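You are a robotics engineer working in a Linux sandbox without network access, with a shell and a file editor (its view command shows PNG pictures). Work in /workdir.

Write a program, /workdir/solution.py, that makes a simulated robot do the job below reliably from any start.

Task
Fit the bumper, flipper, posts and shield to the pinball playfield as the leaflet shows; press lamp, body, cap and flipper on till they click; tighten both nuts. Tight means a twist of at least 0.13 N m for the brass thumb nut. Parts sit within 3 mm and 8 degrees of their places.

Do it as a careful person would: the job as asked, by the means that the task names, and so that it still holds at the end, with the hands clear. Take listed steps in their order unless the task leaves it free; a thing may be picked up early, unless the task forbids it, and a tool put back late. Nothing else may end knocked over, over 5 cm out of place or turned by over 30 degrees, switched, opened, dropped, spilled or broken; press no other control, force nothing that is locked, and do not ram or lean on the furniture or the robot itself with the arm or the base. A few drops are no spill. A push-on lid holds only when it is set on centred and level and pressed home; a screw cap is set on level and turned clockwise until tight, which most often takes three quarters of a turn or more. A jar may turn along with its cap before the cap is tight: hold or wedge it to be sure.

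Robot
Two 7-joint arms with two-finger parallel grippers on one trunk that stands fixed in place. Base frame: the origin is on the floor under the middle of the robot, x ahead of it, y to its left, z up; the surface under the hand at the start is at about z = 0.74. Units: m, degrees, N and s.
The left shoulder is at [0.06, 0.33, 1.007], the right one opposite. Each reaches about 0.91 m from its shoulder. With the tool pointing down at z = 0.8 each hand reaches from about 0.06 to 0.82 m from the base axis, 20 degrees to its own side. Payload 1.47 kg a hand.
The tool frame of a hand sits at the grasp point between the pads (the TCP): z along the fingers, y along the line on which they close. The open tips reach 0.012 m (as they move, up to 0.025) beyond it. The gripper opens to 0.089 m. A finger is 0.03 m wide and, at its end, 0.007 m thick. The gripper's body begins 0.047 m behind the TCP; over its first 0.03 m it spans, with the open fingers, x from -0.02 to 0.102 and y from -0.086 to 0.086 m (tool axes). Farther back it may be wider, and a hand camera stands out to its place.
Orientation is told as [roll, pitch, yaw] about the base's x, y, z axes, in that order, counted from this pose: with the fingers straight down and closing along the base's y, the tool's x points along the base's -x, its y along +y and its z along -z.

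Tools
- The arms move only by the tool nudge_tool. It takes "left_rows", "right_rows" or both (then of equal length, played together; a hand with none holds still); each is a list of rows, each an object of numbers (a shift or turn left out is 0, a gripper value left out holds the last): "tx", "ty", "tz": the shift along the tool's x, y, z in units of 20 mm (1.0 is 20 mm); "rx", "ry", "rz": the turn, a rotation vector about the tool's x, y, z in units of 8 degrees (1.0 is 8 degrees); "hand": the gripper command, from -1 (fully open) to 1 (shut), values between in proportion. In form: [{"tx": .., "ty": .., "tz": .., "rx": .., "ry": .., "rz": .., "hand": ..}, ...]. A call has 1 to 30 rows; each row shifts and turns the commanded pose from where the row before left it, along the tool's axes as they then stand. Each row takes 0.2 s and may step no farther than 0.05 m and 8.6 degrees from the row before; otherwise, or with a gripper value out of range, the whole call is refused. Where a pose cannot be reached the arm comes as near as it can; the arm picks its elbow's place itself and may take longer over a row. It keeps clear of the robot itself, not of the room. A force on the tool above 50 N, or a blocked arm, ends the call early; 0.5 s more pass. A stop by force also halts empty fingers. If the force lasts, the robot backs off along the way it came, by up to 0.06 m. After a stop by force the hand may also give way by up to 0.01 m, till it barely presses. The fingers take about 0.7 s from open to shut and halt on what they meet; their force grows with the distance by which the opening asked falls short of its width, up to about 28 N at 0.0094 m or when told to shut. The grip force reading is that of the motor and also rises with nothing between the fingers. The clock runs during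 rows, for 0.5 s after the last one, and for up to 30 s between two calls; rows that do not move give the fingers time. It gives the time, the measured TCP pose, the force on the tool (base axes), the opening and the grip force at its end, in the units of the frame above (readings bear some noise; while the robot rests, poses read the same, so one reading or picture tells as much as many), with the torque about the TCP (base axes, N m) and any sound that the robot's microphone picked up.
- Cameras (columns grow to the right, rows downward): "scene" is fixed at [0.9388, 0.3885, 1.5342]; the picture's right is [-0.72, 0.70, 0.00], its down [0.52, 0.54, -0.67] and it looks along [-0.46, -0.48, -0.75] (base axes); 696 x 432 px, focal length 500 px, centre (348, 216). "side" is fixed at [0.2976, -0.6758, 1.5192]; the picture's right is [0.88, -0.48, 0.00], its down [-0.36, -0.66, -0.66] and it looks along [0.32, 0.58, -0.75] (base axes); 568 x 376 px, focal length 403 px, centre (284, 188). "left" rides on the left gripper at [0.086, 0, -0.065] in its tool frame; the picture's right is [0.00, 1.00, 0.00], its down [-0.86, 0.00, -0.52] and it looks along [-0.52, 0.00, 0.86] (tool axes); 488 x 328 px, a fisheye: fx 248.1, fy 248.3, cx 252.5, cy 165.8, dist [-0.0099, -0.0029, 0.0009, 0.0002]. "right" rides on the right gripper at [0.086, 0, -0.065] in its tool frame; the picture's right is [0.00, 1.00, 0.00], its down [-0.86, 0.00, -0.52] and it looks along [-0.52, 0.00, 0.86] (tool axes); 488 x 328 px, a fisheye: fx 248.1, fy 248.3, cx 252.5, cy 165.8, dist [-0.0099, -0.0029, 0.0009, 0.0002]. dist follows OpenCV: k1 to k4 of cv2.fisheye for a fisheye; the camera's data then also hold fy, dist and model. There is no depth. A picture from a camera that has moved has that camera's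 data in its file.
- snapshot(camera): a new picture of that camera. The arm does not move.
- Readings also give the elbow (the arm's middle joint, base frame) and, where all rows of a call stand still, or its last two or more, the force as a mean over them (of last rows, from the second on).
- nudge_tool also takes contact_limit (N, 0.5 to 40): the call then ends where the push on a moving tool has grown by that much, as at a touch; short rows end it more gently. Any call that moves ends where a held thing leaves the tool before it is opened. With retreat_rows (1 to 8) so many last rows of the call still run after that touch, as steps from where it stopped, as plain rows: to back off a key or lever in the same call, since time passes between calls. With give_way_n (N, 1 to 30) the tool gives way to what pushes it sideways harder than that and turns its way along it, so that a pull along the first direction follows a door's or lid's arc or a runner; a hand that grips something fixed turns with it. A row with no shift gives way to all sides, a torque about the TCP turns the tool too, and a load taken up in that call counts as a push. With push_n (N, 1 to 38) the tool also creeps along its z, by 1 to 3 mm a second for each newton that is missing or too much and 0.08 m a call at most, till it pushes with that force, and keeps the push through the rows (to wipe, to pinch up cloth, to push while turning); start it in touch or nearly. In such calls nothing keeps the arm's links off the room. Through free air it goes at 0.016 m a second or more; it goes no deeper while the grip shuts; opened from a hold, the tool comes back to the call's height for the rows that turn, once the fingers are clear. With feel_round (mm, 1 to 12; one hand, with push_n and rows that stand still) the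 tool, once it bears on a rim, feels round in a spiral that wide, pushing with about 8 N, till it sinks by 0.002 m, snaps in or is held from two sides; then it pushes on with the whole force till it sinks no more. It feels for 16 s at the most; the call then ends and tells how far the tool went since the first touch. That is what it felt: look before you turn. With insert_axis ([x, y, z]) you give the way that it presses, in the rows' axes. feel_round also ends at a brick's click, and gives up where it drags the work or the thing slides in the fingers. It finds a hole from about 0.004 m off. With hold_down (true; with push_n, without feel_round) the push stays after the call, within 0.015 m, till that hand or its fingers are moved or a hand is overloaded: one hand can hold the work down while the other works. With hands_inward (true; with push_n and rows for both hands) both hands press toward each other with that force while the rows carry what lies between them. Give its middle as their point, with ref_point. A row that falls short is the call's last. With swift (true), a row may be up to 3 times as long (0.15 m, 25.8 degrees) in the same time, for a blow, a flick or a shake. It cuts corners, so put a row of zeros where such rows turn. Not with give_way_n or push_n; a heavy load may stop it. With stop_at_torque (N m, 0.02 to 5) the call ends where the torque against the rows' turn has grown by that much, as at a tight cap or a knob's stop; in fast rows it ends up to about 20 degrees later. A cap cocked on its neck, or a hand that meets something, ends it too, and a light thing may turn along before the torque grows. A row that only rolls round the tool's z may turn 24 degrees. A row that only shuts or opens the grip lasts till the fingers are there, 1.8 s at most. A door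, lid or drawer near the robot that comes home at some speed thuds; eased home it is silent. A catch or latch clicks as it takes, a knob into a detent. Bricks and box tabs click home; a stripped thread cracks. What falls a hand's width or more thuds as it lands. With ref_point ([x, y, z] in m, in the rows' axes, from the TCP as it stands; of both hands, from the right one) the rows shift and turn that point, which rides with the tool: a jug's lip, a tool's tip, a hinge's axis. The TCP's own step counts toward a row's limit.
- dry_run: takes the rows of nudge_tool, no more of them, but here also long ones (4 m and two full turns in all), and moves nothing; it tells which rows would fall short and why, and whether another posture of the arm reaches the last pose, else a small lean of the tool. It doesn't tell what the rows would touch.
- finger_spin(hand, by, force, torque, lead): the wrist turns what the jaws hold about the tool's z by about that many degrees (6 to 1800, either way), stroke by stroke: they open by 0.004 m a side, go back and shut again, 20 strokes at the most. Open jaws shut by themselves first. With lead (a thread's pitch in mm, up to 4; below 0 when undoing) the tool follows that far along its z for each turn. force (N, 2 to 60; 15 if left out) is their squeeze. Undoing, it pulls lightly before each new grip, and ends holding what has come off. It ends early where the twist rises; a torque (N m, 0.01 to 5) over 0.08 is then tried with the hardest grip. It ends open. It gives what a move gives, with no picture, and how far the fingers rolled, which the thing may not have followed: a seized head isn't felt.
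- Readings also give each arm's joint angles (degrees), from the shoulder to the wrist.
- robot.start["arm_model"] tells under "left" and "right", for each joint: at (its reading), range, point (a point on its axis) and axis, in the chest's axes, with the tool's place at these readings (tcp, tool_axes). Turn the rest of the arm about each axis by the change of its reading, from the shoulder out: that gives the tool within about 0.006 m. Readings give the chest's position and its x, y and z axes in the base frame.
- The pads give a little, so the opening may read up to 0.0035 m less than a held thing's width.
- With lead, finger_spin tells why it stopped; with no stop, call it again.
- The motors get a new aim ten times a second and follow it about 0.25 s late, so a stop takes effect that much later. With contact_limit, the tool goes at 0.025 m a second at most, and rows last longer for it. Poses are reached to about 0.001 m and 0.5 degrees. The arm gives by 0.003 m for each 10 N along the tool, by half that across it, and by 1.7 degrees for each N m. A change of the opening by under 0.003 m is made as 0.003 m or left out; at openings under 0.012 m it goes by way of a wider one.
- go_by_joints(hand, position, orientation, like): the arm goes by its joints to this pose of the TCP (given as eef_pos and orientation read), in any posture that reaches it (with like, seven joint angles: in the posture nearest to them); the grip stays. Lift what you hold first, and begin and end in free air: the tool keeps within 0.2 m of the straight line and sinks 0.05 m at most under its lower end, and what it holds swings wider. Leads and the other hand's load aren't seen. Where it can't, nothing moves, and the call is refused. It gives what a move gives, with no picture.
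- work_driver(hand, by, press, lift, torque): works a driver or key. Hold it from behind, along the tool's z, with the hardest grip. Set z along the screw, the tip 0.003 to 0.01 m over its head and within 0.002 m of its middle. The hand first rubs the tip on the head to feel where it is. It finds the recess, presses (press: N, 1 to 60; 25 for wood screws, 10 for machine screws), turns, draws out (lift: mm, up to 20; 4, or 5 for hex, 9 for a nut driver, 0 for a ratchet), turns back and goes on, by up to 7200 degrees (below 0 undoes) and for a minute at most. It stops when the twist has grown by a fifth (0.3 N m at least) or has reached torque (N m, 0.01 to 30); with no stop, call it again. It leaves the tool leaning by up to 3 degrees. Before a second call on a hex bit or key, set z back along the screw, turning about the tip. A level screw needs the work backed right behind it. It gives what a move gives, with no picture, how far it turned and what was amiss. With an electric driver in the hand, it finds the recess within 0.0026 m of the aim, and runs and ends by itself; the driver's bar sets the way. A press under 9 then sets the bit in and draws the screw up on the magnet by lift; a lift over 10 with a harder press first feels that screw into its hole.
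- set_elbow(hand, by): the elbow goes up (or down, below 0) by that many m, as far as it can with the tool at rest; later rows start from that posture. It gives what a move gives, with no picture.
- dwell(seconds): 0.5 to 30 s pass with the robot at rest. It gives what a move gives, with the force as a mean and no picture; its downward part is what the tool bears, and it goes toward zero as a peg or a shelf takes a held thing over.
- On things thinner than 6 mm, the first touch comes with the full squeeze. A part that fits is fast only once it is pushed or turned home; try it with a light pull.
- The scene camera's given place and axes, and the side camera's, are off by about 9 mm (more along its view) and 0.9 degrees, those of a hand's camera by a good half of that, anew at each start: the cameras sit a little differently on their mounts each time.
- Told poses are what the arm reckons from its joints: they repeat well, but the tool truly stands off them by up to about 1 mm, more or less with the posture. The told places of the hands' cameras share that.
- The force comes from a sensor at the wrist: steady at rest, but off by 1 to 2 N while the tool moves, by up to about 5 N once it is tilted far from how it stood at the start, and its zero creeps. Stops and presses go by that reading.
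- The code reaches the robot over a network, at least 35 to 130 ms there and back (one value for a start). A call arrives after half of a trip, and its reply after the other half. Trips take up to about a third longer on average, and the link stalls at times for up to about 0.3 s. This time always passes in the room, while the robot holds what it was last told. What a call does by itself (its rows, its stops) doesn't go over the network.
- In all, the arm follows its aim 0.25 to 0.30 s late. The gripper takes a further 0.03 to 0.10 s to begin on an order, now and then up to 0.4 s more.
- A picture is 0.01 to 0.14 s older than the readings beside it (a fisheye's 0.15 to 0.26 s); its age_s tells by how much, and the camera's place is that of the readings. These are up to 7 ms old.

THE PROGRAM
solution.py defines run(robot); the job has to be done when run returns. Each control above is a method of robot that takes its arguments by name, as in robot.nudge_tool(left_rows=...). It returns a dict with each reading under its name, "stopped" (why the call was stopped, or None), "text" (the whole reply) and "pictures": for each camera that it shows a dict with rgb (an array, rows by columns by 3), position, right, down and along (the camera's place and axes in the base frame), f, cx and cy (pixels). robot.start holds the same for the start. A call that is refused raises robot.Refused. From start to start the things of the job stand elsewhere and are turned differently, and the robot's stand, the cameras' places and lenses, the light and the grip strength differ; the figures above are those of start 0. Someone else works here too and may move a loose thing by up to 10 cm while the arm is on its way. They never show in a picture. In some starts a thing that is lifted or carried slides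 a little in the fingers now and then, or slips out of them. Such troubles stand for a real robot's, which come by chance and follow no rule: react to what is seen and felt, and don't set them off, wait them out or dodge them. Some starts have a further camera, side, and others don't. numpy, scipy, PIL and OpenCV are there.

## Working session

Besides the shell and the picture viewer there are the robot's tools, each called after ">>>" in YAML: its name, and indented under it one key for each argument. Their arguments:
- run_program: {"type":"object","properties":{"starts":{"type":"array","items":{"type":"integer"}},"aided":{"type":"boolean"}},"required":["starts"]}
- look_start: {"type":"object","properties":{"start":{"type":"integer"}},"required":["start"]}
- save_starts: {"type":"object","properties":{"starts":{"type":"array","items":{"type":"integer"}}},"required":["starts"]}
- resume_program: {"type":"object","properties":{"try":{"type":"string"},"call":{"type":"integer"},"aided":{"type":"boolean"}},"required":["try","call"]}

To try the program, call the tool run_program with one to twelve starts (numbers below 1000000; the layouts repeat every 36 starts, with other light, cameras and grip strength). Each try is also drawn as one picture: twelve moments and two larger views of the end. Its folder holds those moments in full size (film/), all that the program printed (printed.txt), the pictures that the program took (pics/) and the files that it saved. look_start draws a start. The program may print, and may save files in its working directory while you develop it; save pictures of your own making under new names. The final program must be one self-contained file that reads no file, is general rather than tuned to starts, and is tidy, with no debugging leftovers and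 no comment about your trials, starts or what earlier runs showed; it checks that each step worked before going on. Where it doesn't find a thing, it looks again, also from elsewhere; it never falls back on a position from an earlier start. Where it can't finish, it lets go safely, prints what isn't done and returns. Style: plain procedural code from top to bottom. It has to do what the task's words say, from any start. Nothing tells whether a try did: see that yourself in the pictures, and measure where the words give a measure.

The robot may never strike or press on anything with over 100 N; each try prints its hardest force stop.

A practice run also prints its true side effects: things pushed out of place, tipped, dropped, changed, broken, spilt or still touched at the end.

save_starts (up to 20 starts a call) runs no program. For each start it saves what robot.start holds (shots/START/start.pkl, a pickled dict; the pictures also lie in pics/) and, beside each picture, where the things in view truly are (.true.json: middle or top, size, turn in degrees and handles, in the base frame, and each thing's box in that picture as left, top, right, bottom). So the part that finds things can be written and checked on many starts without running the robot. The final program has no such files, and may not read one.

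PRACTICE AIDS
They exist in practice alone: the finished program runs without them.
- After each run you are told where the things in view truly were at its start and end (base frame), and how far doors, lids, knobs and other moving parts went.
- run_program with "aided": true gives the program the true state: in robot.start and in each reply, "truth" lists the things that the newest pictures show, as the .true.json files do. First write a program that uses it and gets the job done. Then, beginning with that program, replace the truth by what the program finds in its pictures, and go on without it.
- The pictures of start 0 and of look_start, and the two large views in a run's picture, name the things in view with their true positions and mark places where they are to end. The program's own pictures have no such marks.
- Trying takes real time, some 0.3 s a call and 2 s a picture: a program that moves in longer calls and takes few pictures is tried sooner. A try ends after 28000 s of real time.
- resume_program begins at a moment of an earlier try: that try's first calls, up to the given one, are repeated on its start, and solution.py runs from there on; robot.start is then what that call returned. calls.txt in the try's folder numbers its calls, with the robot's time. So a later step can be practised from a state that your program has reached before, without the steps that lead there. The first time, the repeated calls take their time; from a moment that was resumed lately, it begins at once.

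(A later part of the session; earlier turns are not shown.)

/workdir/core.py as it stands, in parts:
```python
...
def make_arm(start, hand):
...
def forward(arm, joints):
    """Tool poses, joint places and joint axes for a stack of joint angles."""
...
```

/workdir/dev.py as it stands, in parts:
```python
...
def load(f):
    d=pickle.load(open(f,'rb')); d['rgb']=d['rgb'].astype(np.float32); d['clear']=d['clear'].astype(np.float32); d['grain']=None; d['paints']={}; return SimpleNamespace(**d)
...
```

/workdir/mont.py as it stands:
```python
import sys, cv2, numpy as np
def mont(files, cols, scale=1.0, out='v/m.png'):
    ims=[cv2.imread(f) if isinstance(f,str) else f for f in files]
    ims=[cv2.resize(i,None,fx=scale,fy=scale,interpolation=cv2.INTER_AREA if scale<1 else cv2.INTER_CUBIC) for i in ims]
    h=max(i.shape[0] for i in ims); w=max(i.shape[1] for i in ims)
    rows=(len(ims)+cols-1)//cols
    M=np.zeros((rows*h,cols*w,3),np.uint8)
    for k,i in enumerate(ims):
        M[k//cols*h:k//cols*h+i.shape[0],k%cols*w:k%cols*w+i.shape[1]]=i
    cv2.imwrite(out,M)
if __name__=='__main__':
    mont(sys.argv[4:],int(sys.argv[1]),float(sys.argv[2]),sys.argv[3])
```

```bash
cd /workdir && cat > t48.py <<'E'
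from dev import *
import re
st=pickle.load(open(f'shots/0/start.pkl','rb')); arm=make_arm(st,'left'); seen=set()
for f in sorted(glob.glob('runs/0[12]*/log.txt')):
    for l in open(f):
        if 'refused' in l and l.count('[')>=2 and l not in seen:
            seen.add(l); a,b=[np.array(x.split(),float) for x in re.findall(r'\[([^]]*)\]',l)[:2]]
            p=forward(arm,np.linspace(a,b,21))[0][:,:3,3]
            print(f[5:16],'stray',np.linalg.norm(p-np.linspace(p[0],p[-1],21),axis=1).max().round(2),'sink',(min(p[0,2],p[-1,2])-p[:,2].min()).round(3),'z',p[0,2].round(2),p[-1,2].round(2),abs(b-a).max().round(), end=' | ')
E
python3 t48.py | fold -w 220 | head -30; sed -n 30,40p runs/020_start24/log.txt | cut -c1-200;  sed -n 36,46p runs/020_start17/log.txt | cut -c1-160
```

```text
015_start0/ stray 0.01 sink 0.001 z 0.93 0.93 156.0 | 015_start0/ stray 0.06 sink 0.048 z 0.93 0.93 167.0 | 015_start3/ stray 0.05 sink 0.044 z 0.93 0.93 291.0 | 018_start11 stray 0.21 sink 0.0 z 0.92 1.09 78.0 | 018_sta
rt11 stray 0.21 sink 0.0 z 1.09 0.92 81.0 | 018_start12 stray 0.1 sink 0.047 z 0.93 0.92 126.0 | 018_start12 stray 0.1 sink 0.002 z 0.93 1.09 136.0 | 018_start13 stray 0.01 sink 0.001 z 0.93 0.92 137.0 | 018_start2/ stra
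y 0.06 sink 0.041 z 0.92 0.93 223.0 | 018_start4/ stray 0.23 sink 0.0 z 1.09 0.91 94.0 | 018_start4/ stray 0.03 sink 0.003 z 0.93 0.93 130.0 | 018_start6/ stray 0.06 sink 0.007 z 0.93 0.93 119.0 | 018_start6/ stray 0.02 
sink 0.011 z 0.92 0.92 208.0 | 018_start6/ stray 0.08 sink 0.0 z 0.92 1.09 208.0 | 018_start7/ stray 0.01 sink 0.001 z 0.92 0.92 151.0 | 020_start14 stray 0.06 sink 0.049 z 0.93 0.93 124.0 | 020_start16 stray 0.04 sink 0
.035 z 0.93 0.92 189.0 | 020_start17 stray 0.18 sink 0.0 z 0.93 0.92 201.0 | 020_start23 stray 0.06 sink 0.016 z 0.92 0.93 270.0 | 020_start23 stray 0.07 sink 0.0 z 0.92 1.09 270.0 | 020_start23 stray 0.1 sink 0.0 z 1.09
 0.93 250.0 | 020_start23 stray 0.11 sink 0.083 z 0.93 0.93 122.0 | 020_start23 stray 0.14 sink 0.031 z 0.93 1.09 122.0 | 020_start24 stray 0.16 sink 0.0 z 0.93 0.93 104.0 | 020_start24 stray 0.22 sink 0.0 z 0.93 1.09 11
9.0 | 020_start24 stray 0.21 sink 0.0 z 0.93 1.09 119.0 | 020_start24 stray 0.05 sink 0.019 z 0.93 0.92 94.0 | 020_start24 stray 0.21 sink 0.0 z 0.93 1.09 119.0 | 020_start24 stray 0.13 sink 0.0 z 0.92 0.88 121.0 | 020_s
tart24 stray 0.21 sink 0.0 z 0.92 1.09 119.0 | 020_start24 stray 0.21 sink 0.0 z 0.92 1.09 119.0 | 020_start24 stray 0.1 sink 0.01 z 0.92 0.92 98.0 | 020_start24 stray 0.22 sink 0.0 z 0.92 1.09 119.0 | 020_start24 stray 
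0.1 sink 0.002 z 0.92 0.93 130.0 | 020_start24 stray 0.21 sink 0.0 z 0.92 1.09 119.0 | 020_start24 stray 0.08 sink 0.006 z 0.92 0.92 142.0 | 020_start24 stray 0.21 sink 0.0 z 0.92 1.09 119.0 | 020_start24 stray 0.06 sink
 0.016 z 0.92 0.92 100.0 | 020_start24 stray 0.21 sink 0.0 z 0.92 1.09 119.0 | 020_start24 stray 0.21 sink 0.0 z 0.93 1.09 119.0 | 020_start24 stray 0.21 sink 0.0 z 0.93 1.09 119.0 | 020_start24 stray 0.23 sink 0.003 z 0
.93 0.92 123.0 | 020_start24 stray 0.22 sink 0.0 z 0.93 1.09 119.0 | 020_start24 stray 0.21 sink 0.0 z 0.93 1.09 119.0 | 020_start24 stray 0.21 sink 0.0 z 0.92 1.09 119.0 | 020_start24 stray 0.21 sink 0.0 z 0.92 1.09 119
.0 | 020_start24 stray 0.15 sink 0.002 z 0.92 0.92 119.0 | 020_start24 stray 0.21 sink 0.0 z 0.92 1.09 119.0 | 020_start24 stray 0.13 sink 0.0 z 0.92 0.88 121.0 | 020_start24 stray 0.21 sink 0.0 z 0.92 1.09 119.0 | 020_s
tart24 stray 0.11 sink 0.01 z 0.92 0.92 98.0 | 020_start24 stray 0.22 sink 0.0 z 0.92 1.09 119.0 | 020_start24 stray 0.1 sink 0.002 z 0.92 0.93 130.0 | 020_start24 stray 0.21 sink 0.0 z 0.92 1.09 119.0 | 020_start24 stra
y 0.08 sink 0.005 z 0.92 0.93 142.0 | 020_start24 stray 0.21 sink 0.0 z 0.92 1.09 119.0 | 020_start24 stray 0.06 sink 0.016 z 0.92 0.92 100.0 | 020_start24 stray 0.21 sink 0.0 z 0.92 1.09 119.0 | 020_start24 stray 0.15 s
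ink 0.002 z 0.92 0.92 119.0 | 020_start24 stray 0.21 sink 0.0 z 0.92 1.09 119.0 | 020_start24 stray 0.21 sink 0.0 z 0.92 1.09 119.0 | 020_start24 stray 0.13 sink 0.0 z 0.93 0.88 121.0 | 020_start24 stray 0.21 sink 0.0 z 
0.93 1.09 119.0 | 020_start24 stray 0.21 sink 0.0 z 0.93 1.09 119.0 | 020_start24 stray 0.11 sink 0.009 z 0.93 0.92 98.0 | 020_start24 stray 0.22 sink 0.0 z 0.93 1.09 119.0 | 020_start24 stray 0.1 sink 0.002 z 0.93 0.93 
130.0 | 020_start24 stray 0.21 sink 0.0 z 0.93 1.09 119.0 | 020_start24 stray 0.08 sink 0.005 z 0.93 0.93 142.0 | 020_start24 stray 0.21 sink 0.0 z 0.93 1.09 119.0 | 020_start24 stray 0.06 sink 0.015 z 0.93 0.92 100.0 | 
020_start24 stray 0.21 sink 0.0 z 0.93 1.09 119.0 | 020_start24 stray 0.14 sink 0.0 z 0.93 0.9 120.0 | 020_start24 stray 0.21 sink 0.0 z 0.93 1.09 119.0 | 020_start24 stray 0.21 sink 0.0 z 0.93 1.09 119.0 | 020_start24 s
tray 0.14 sink 0.0 z 0.93 0.91 120.0 | 020_start24 stray 0.13 sink 0.0 z 0.93 0.91 120.0 | 020_start24 stray 0.21 sink 0.0 z 0.93 1.09 119.0 | 020_start24 stray 0.12 sink 0.012 z 0.92 0.92 112.0 | 020_start24 stray 0.23 
sink 0.0 z 0.92 1.09 119.0 | 020_start24 stray 0.21 sink 0.0 z 0.92 1.09 119.0 | 020_start24 stray 0.09 sink 0.004 z 0.92 0.93 112.0 | 020_start24 stray 0.21 sink 0.0 z 0.92 1.09 119.0 | 020_start24 stray 0.06 sink 0.011
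 z 0.92 0.93 105.0 | 020_start24 stray 0.21 sink 0.0 z 0.92 1.09 119.0 | 020_start24 stray 0.07 sink 0.01 z 0.92 0.94 107.0 | 020_start24 stray 0.21 sink 0.0 z 0.92 1.09 119.0 | 020_start24 stray 0.2 sink 0.0 z 0.93 0.91
 118.0 | 020_start24 stray 0.23 sink 0.0 z 0.93 1.09 119.0 | 020_start24 stray 0.18 sink 0.0 z 0.93 0.9 119.0 | 020_start24 stray 0.21 sink 0.0 z 0.93 1.09 119.0 | 020_start24 stray 0.11 sink 0.01 z 0.92 0.92 98.0 | 020_
start24 stray 0.22 sink 0.0 z 0.92 1.09 119.0 | 020_start24 stray 0.1 sink 0.002 z 0.92 0.93 130.0 | 020_start24 stray 0.21 sink 0.0 z 0.92 1.09 119.0 | 020_start24 stray 0.08 sink 0.005 z 0.92 0.93 142.0 | 020_start24 s
tray 0.21 sink 0.0 z 0.92 1.09 119.0 | 020_start24 stray 0.06 sink 0.016 z 0.92 0.92 100.0 | 020_start24 stray 0.21 sink 0.0 z 0.92 1.09 119.0 | 020_start24 stray 0.21 sink 0.0 z 0.93 1.09 119.0 | 020_start24 stray 0.14 
sink 0.0 z 0.93 0.91 120.0 | 020_start24 stray 0.14 sink 0.0 z 0.93 0.9 120.0 | 020_start24 stray 0.2 sink 0.0 z 0.93 0.91 118.0 | 020_start24 stray 0.23 sink 0.0 z 0.93 1.09 119.0 | 020_start24 stray 0.17 sink 0.002 z 0
.93 0.93 119.0 | 020_start24 stray 0.21 sink 0.0 z 0.93 1.09 119.0 | 020_start24 stray 0.13 sink 0.0 z 0.93 0.88 121.0 | 020_start24 stray 0.21 sink 0.0 z 0.93 1.09 119.0 | 020_start24 stray 0.11 sink 0.009 z 0.93 0.92 9
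8.0 | 020_start24 stray 0.22 sink 0.0 z 0.93 1.09 119.0 | 020_start24 stray 0.1 sink 0.002 z 0.93 0.93 130.0 | 020_start24 stray 0.21 sink 0.0 z 0.93 1.09 119.0 | 020_start24 stray 0.08 sink 0.005 z 0.93 0.93 142.0 | 020
_start24 stray 0.21 sink 0.0 z 0.93 1.09 119.0 | 020_start24 stray 0.06 sink 0.015 z 0.93 0.92 100.0 | 020_start24 stray 0.21 sink 0.0 z 0.93 1.09 119.0 | 020_start24 stray 0.21 sink 0.0 z 0.93 1.09 119.0 | 020_start24 s
tray 0.11 sink 0.009 z 0.93 0.92 98.0 | 020_start24 stray 0.22 sink 0.0 z 0.93 1.09 119.0 | 020_start24 stray 0.1 sink 0.002 z 0.93 0.93 130.0 | 020_start24 stray 0.21 sink 0.0 z 0.93 1.09 119.0 | 020_start24 stray 0.08 
sink 0.005 z 0.93 0.93 142.0 | 020_start24 stray 0.21 sink 0.0 z 0.93 1.09 119.0 | 020_start24 stray 0.06 sink 0.015 z 0.93 0.92 100.0 | 020_start24 stray 0.21 sink 0.0 z 0.93 1.09 119.0 | 020_start24 stray 0.17 sink 0.0
skirt left direct 2.2 tilts 0 0 t 165.0
   resight 0.86 [ 0.4  0.1  0.  -0.1  0.  -0. ]
   board 429 0.93 [-0.1  0.5  0.2  0.1  0.   0. ]
   inhand 0.58 [ 0.1 -0.2  0.2  0.   0.4 -0. ] true [-0.5  0.2  0. ] tilt 0
   touch [-72.2  19.9   2.8] F [-0.2  0.   0.5] op 0.0259 ['touch']
   board 465 1.0 [-0.  -0.3  0.   0.1  0.  -0. ]
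   seated 0.68 true [ 0.6  0.3 -0.5] tilt 0
   found ring 0.41 [0.606 0.466 0.764] 57
ring left direct 2.6 tilts 36 21 t 205.7
   resight 0.77 [ 1.3  0.1 -0.1  0.7 -1.6 -1. ]
   refused [  41.6   33.3  -74.5  109.7 -118.6  -33.6  -41.1] [ 35.  33.  -2.  84. -15.  47.  45.] it found no way there; nothing moved
   board 420 0.84 [-0.   0.2 -0.   0.   0.1  0. ]
   inhand 0.52 [ 0.4 -0.3 -0.2 -1.2  0.8 -0.6] true [-0.5 -0.3  0.6] tilt 2
   touch [-72.3  20.  -13.9] F [-0.3  0.5  0.9] op 0.0741 ['touch']
   board 452 0.86 [ 0.  -0.2 -0.1  0.1  0.1 -0. ]
   seated 0.25 true [-0.7 -1.4  0.8] tilt 7
lamp left STAGE 8.2 tilts 28 28 t 235.1
   resight 0.61 [-0.2 -0.  -0.4  0.   0.5  0. ]
   set down [284.8 169.1 -27.4] F [-0.4 -0.6  0.1] op 0.0127 ['touch']
lamp right direct 4.7 tilts 64 26 t 266.8
   resight 0.63 [ 6.4  0.  -0.6 -0.  -1.   0. ]
   refused [  57.4   27.6   -0.7  101.2 -137.    16.7  144.1] [ 36.  49.  -2.  53. -20.  92. -57.] it found no way there; nothing moved
```

```bash
cd /workdir && python3 stats.py 015 018 020 | sed -E 's/ +/ /g; s/\[ /[/g; s/ \]/]/g' | cut -c1-170 | grep -v "slip? \(15\|23\) " | head -50
```

```text
slip? 10 cap inhand 0.82 [0.7 -0.3 -1.4 0. 0.1 0.] true [-0.6 0.2 -2.7] tilt 1
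slip? 10 nut inhand 0.4 [0.8 0.3 -0.4 0.1 0.1 0.] true [-2.2 0.6 0.4] tilt 180
slip? 12 ring inhand 0.7 [-0.1 -0.1 -0.8 0.4 -7.2 0.1] true [1.2 0.3 -1.1] tilt 4
slip? 4 cap inhand 0.17 [-0.4 -0.3 -0.1 0.1 -0.4 -0.] true [-0.5 0.9 -5.8] tilt 0
slip? 4 cap inhand 0.17 [-0.1 0.1 -0.1 0. -0.4 0.] true [-0.2 0.7 -6.2] tilt 1
slip? 4 cap inhand 0.18 [0.1 -0.1 -0.4 -0. -0.7 -0.] true [-0.5 0.5 -6.2] tilt 1
slip? 4 cap inhand 0.25 [0.4 -0.1 -0.2 0.1 -0. -0.] true [-0.4 1.4 -4.2] tilt 0
slip? 6 skirt inhand 0.62 [1.1 -0. 0.5 -0.1 0.4 -0.] true [0.9 -1.8 -0.7] tilt 0
slip? 6 lamp inhand 0.52 [0.2 -0.2 -0.4 -0. 0.1 0.] true [0.5 0.3 -2.] tilt 0
slip? 6 flipper inhand 0.69 [0.7 0.1 0.7 0.3 -0.1 -0.7] true [2.7 -0.4 -0.9] tilt 1
slip? 6 post inhand 0.41 [0.2 -0. -0. 0. 0.3 -0.] true [-0.8 -2. -1.1] tilt 0
slip? 6 post inhand 0.43 [0.1 0.1 0. 0. 0. -0.] true [-0.7 -2.1 -0.1] tilt 1
slip? 6 nut inhand 0.62 [0.2 -0.1 0.1 0. 0.3 0.] true [1.1 -1.8 -0.5] tilt 1
slip? 8 lamp inhand 0.46 [-0. -0.3 -0. -0.1 0. -0.] true [-1. -0.7 -0.2] tilt 4
slip? 8 post inhand 0.38 [0.8 -0.5 -0.4 0.1 -0.1 -0.] true [-1.3 0.7 -2.5] tilt 0
slip? 9 spring inhand 0.35 [-0.1 0. -0.1 0.1 -0.1 0.] true [1.9 0.3 0.5] tilt 0
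slip? 9 post inhand 0.43 [1. -0.2 -0.4 0. 0.1 -0.] true [-0.2 0.2 -2.5] tilt 0
slip? 14 shield inhand 0.7 [0.2 -0.1 0.7 0.6 -3.8 -0.9] true [0.8 -0.2 -0.3] tilt 5
slip? 21 ring inhand 0.39 [1.2 -0.4 0.2 -1.1 -4.9 -1.6] true [2.7 -0.7 3.7] tilt 2
slip? 21 body inhand 0.54 [0.3 -0. 0.2 -0.1 0.3 -0.] true [-2. -0.5 0.7] tilt 7
slip? 21 body inhand 0.35 [-0.1 0.2 -0. -0. 0.1 -0.] true [-2.9 -0.8 1.8] tilt 14
slip? 21 body inhand 0.45 [0.1 0.2 0.3 0. 0.6 0.] true [-1.7 -1.1 1.2] tilt 12
slip? 21 body inhand 0.41 [-0.2 -0.1 0.6 0. 0.5 0.] true [-2.2 -0.9 0.7] tilt 13
slip? 21 body inhand 0.64 [-1. 0. 0.5 -0.1 -1.5 0.] true [-0.6 -1.2 2.5] tilt 0
slip? 21 body inhand 0.64 [-0.1 0. -0.1 0. 0.7 0.] true [0.7 -1.1 1.9] tilt 3
slip? 21 body inhand 0.59 [-0.2 0.1 0.2 -0. 1.5 0.] true [0.3 -0.7 2.9] tilt 3
slip? 21 body inhand 0.44 [0.3 0. -0.1 0.1 0.5 0.] true [-1.8 -0.7 1.4] tilt 12
slip? 21 body inhand 0.39 [-0.3 0. 0. -0. 0.3 0.] true [-2.3 -1.3 1.6] tilt 13
slip? 21 body inhand 0.32 [0.2 0.2 -0.1 0. -0. 0.] true [-3.5 -1.2 1.5] tilt 17
slip? 21 body inhand 0.34 [-0.4 -0.1 0.1 0. 0. 0.] true [-4.2 -0.7 2.3] tilt 19
slip? 21 body inhand 0.26 [-0.2 -0.2 0.1 -0. -0.2 -0.] true [-1.2 -1.4 3.2] tilt 0
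slip? 21 body inhand 0.65 [-1.2 0.4 0.5 -0.1 0.6 0.] true [-1.2 -1. 3.2] tilt 2
slip? 21 body inhand 0.63 [0.1 -0.1 0.4 0. 1.5 0.] true [0.1 -1.5 2.8] tilt 3
slip? 21 nut inhand 0.4 [-0.5 0.1 0. 0. 0.1 -0.] true [-2. -1.7 0.7] tilt 1
slip? 22 flipper inhand 0.86 [0.8 0.1 0.2 0.2 3.5 -0.4] true [1.1 -2. 0.2] tilt 0
slip? 22 post inhand 0.51 [0.2 0. -0. 0. -0. 0.] true [-0.4 -2.2 0.1] tilt 0
spring 27 resight 0.02/0.69 inhand 0.29/0.48 seated 0.20/0.28 err [0.8 -0. 0.7] [0.4 0.6 0.5] shove: 1,11,12,5,6,7,9,14,15,16,17,18,19,21,22,23,24,25 feel: 0,3
skirt 28 resight 0.00/0.84 inhand 0.52/0.57 seated 0.52/0.68 err [-0.3 0. 0.] [0.6 0.7 0.4] shove: 5,8
ring 28 resight 0.26/0.71 inhand 0.14/0.66 seated 0.20/0.43 err [-0.4 1.1 0.1] [1.6 3. 1.] shove: 4,15,15,21,23,23,23,23,23,23 feel: 15,15,21,23,23,23,23,23,23
lamp 31 resight 0.00/0.61 inhand 0.30/0.42 seated -0.04/0.23 err [-1.3 -0.1 0.2] [3.8 0.5 0.6] shove: 15,15,15,15,17,21,23 feel: 0,15,15,15,15,17,23 press: 20x,21,21x,11,
body 36 resight 0.00/0.83 inhand 0.26/0.70 seated 0.67/0.72 err [-0.7 -0.2 0.6] [1.5 0.8 1.1] shove: 15,15,15,15,15,15,15,15,15,15,15,15,21,21,21,21,21,21,21,21,21,21,21,
cap 31 resight 0.85/0.90 inhand 0.17/0.82 seated 0.27/0.84 err [-0.3 0.3 -1.3] [0.5 0.5 1.8] shove: 10,10,4,4,4,4,4,4,4,4,19,22,23,25 feel: 10,10,4,4,4,4,4,4,4,4,25 press
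flipper 33 resight 0.68/0.86 inhand 0.57/0.74 seated 0.71/0.83 err [0.5 0.1 -0.3] [0.7 0.7 0.5] shove: 1,11,4,9,15,17,17 feel: 0,1,17 press: 21x,22,20x,23,19,19,19,21x,26
post 101 resight 0.00/0.73 inhand 0.30/0.44 seated 0.38/0.53 err [-0.5 0.1 -0.2] [0.5 0.8 0.5] shove: 1,1,11,12,2,2,5,6,8,8,9,9,20,23 feel: 3,3,2,8,9
shield 30 resight 0.04/0.80 inhand 0.69/0.76 seated 0.01/0.71 err [0.2 0.1 -0.2] [0.6 0.5 0.5] shove: 16 feel: 3
nut 60 resight 0.51/0.74 inhand 0.35/0.55 seated -0.05/0.56 err [-0. -0.1 0.1] [0.7 0.7 0.4] shove: 10,4,17,24 feel: 10
```

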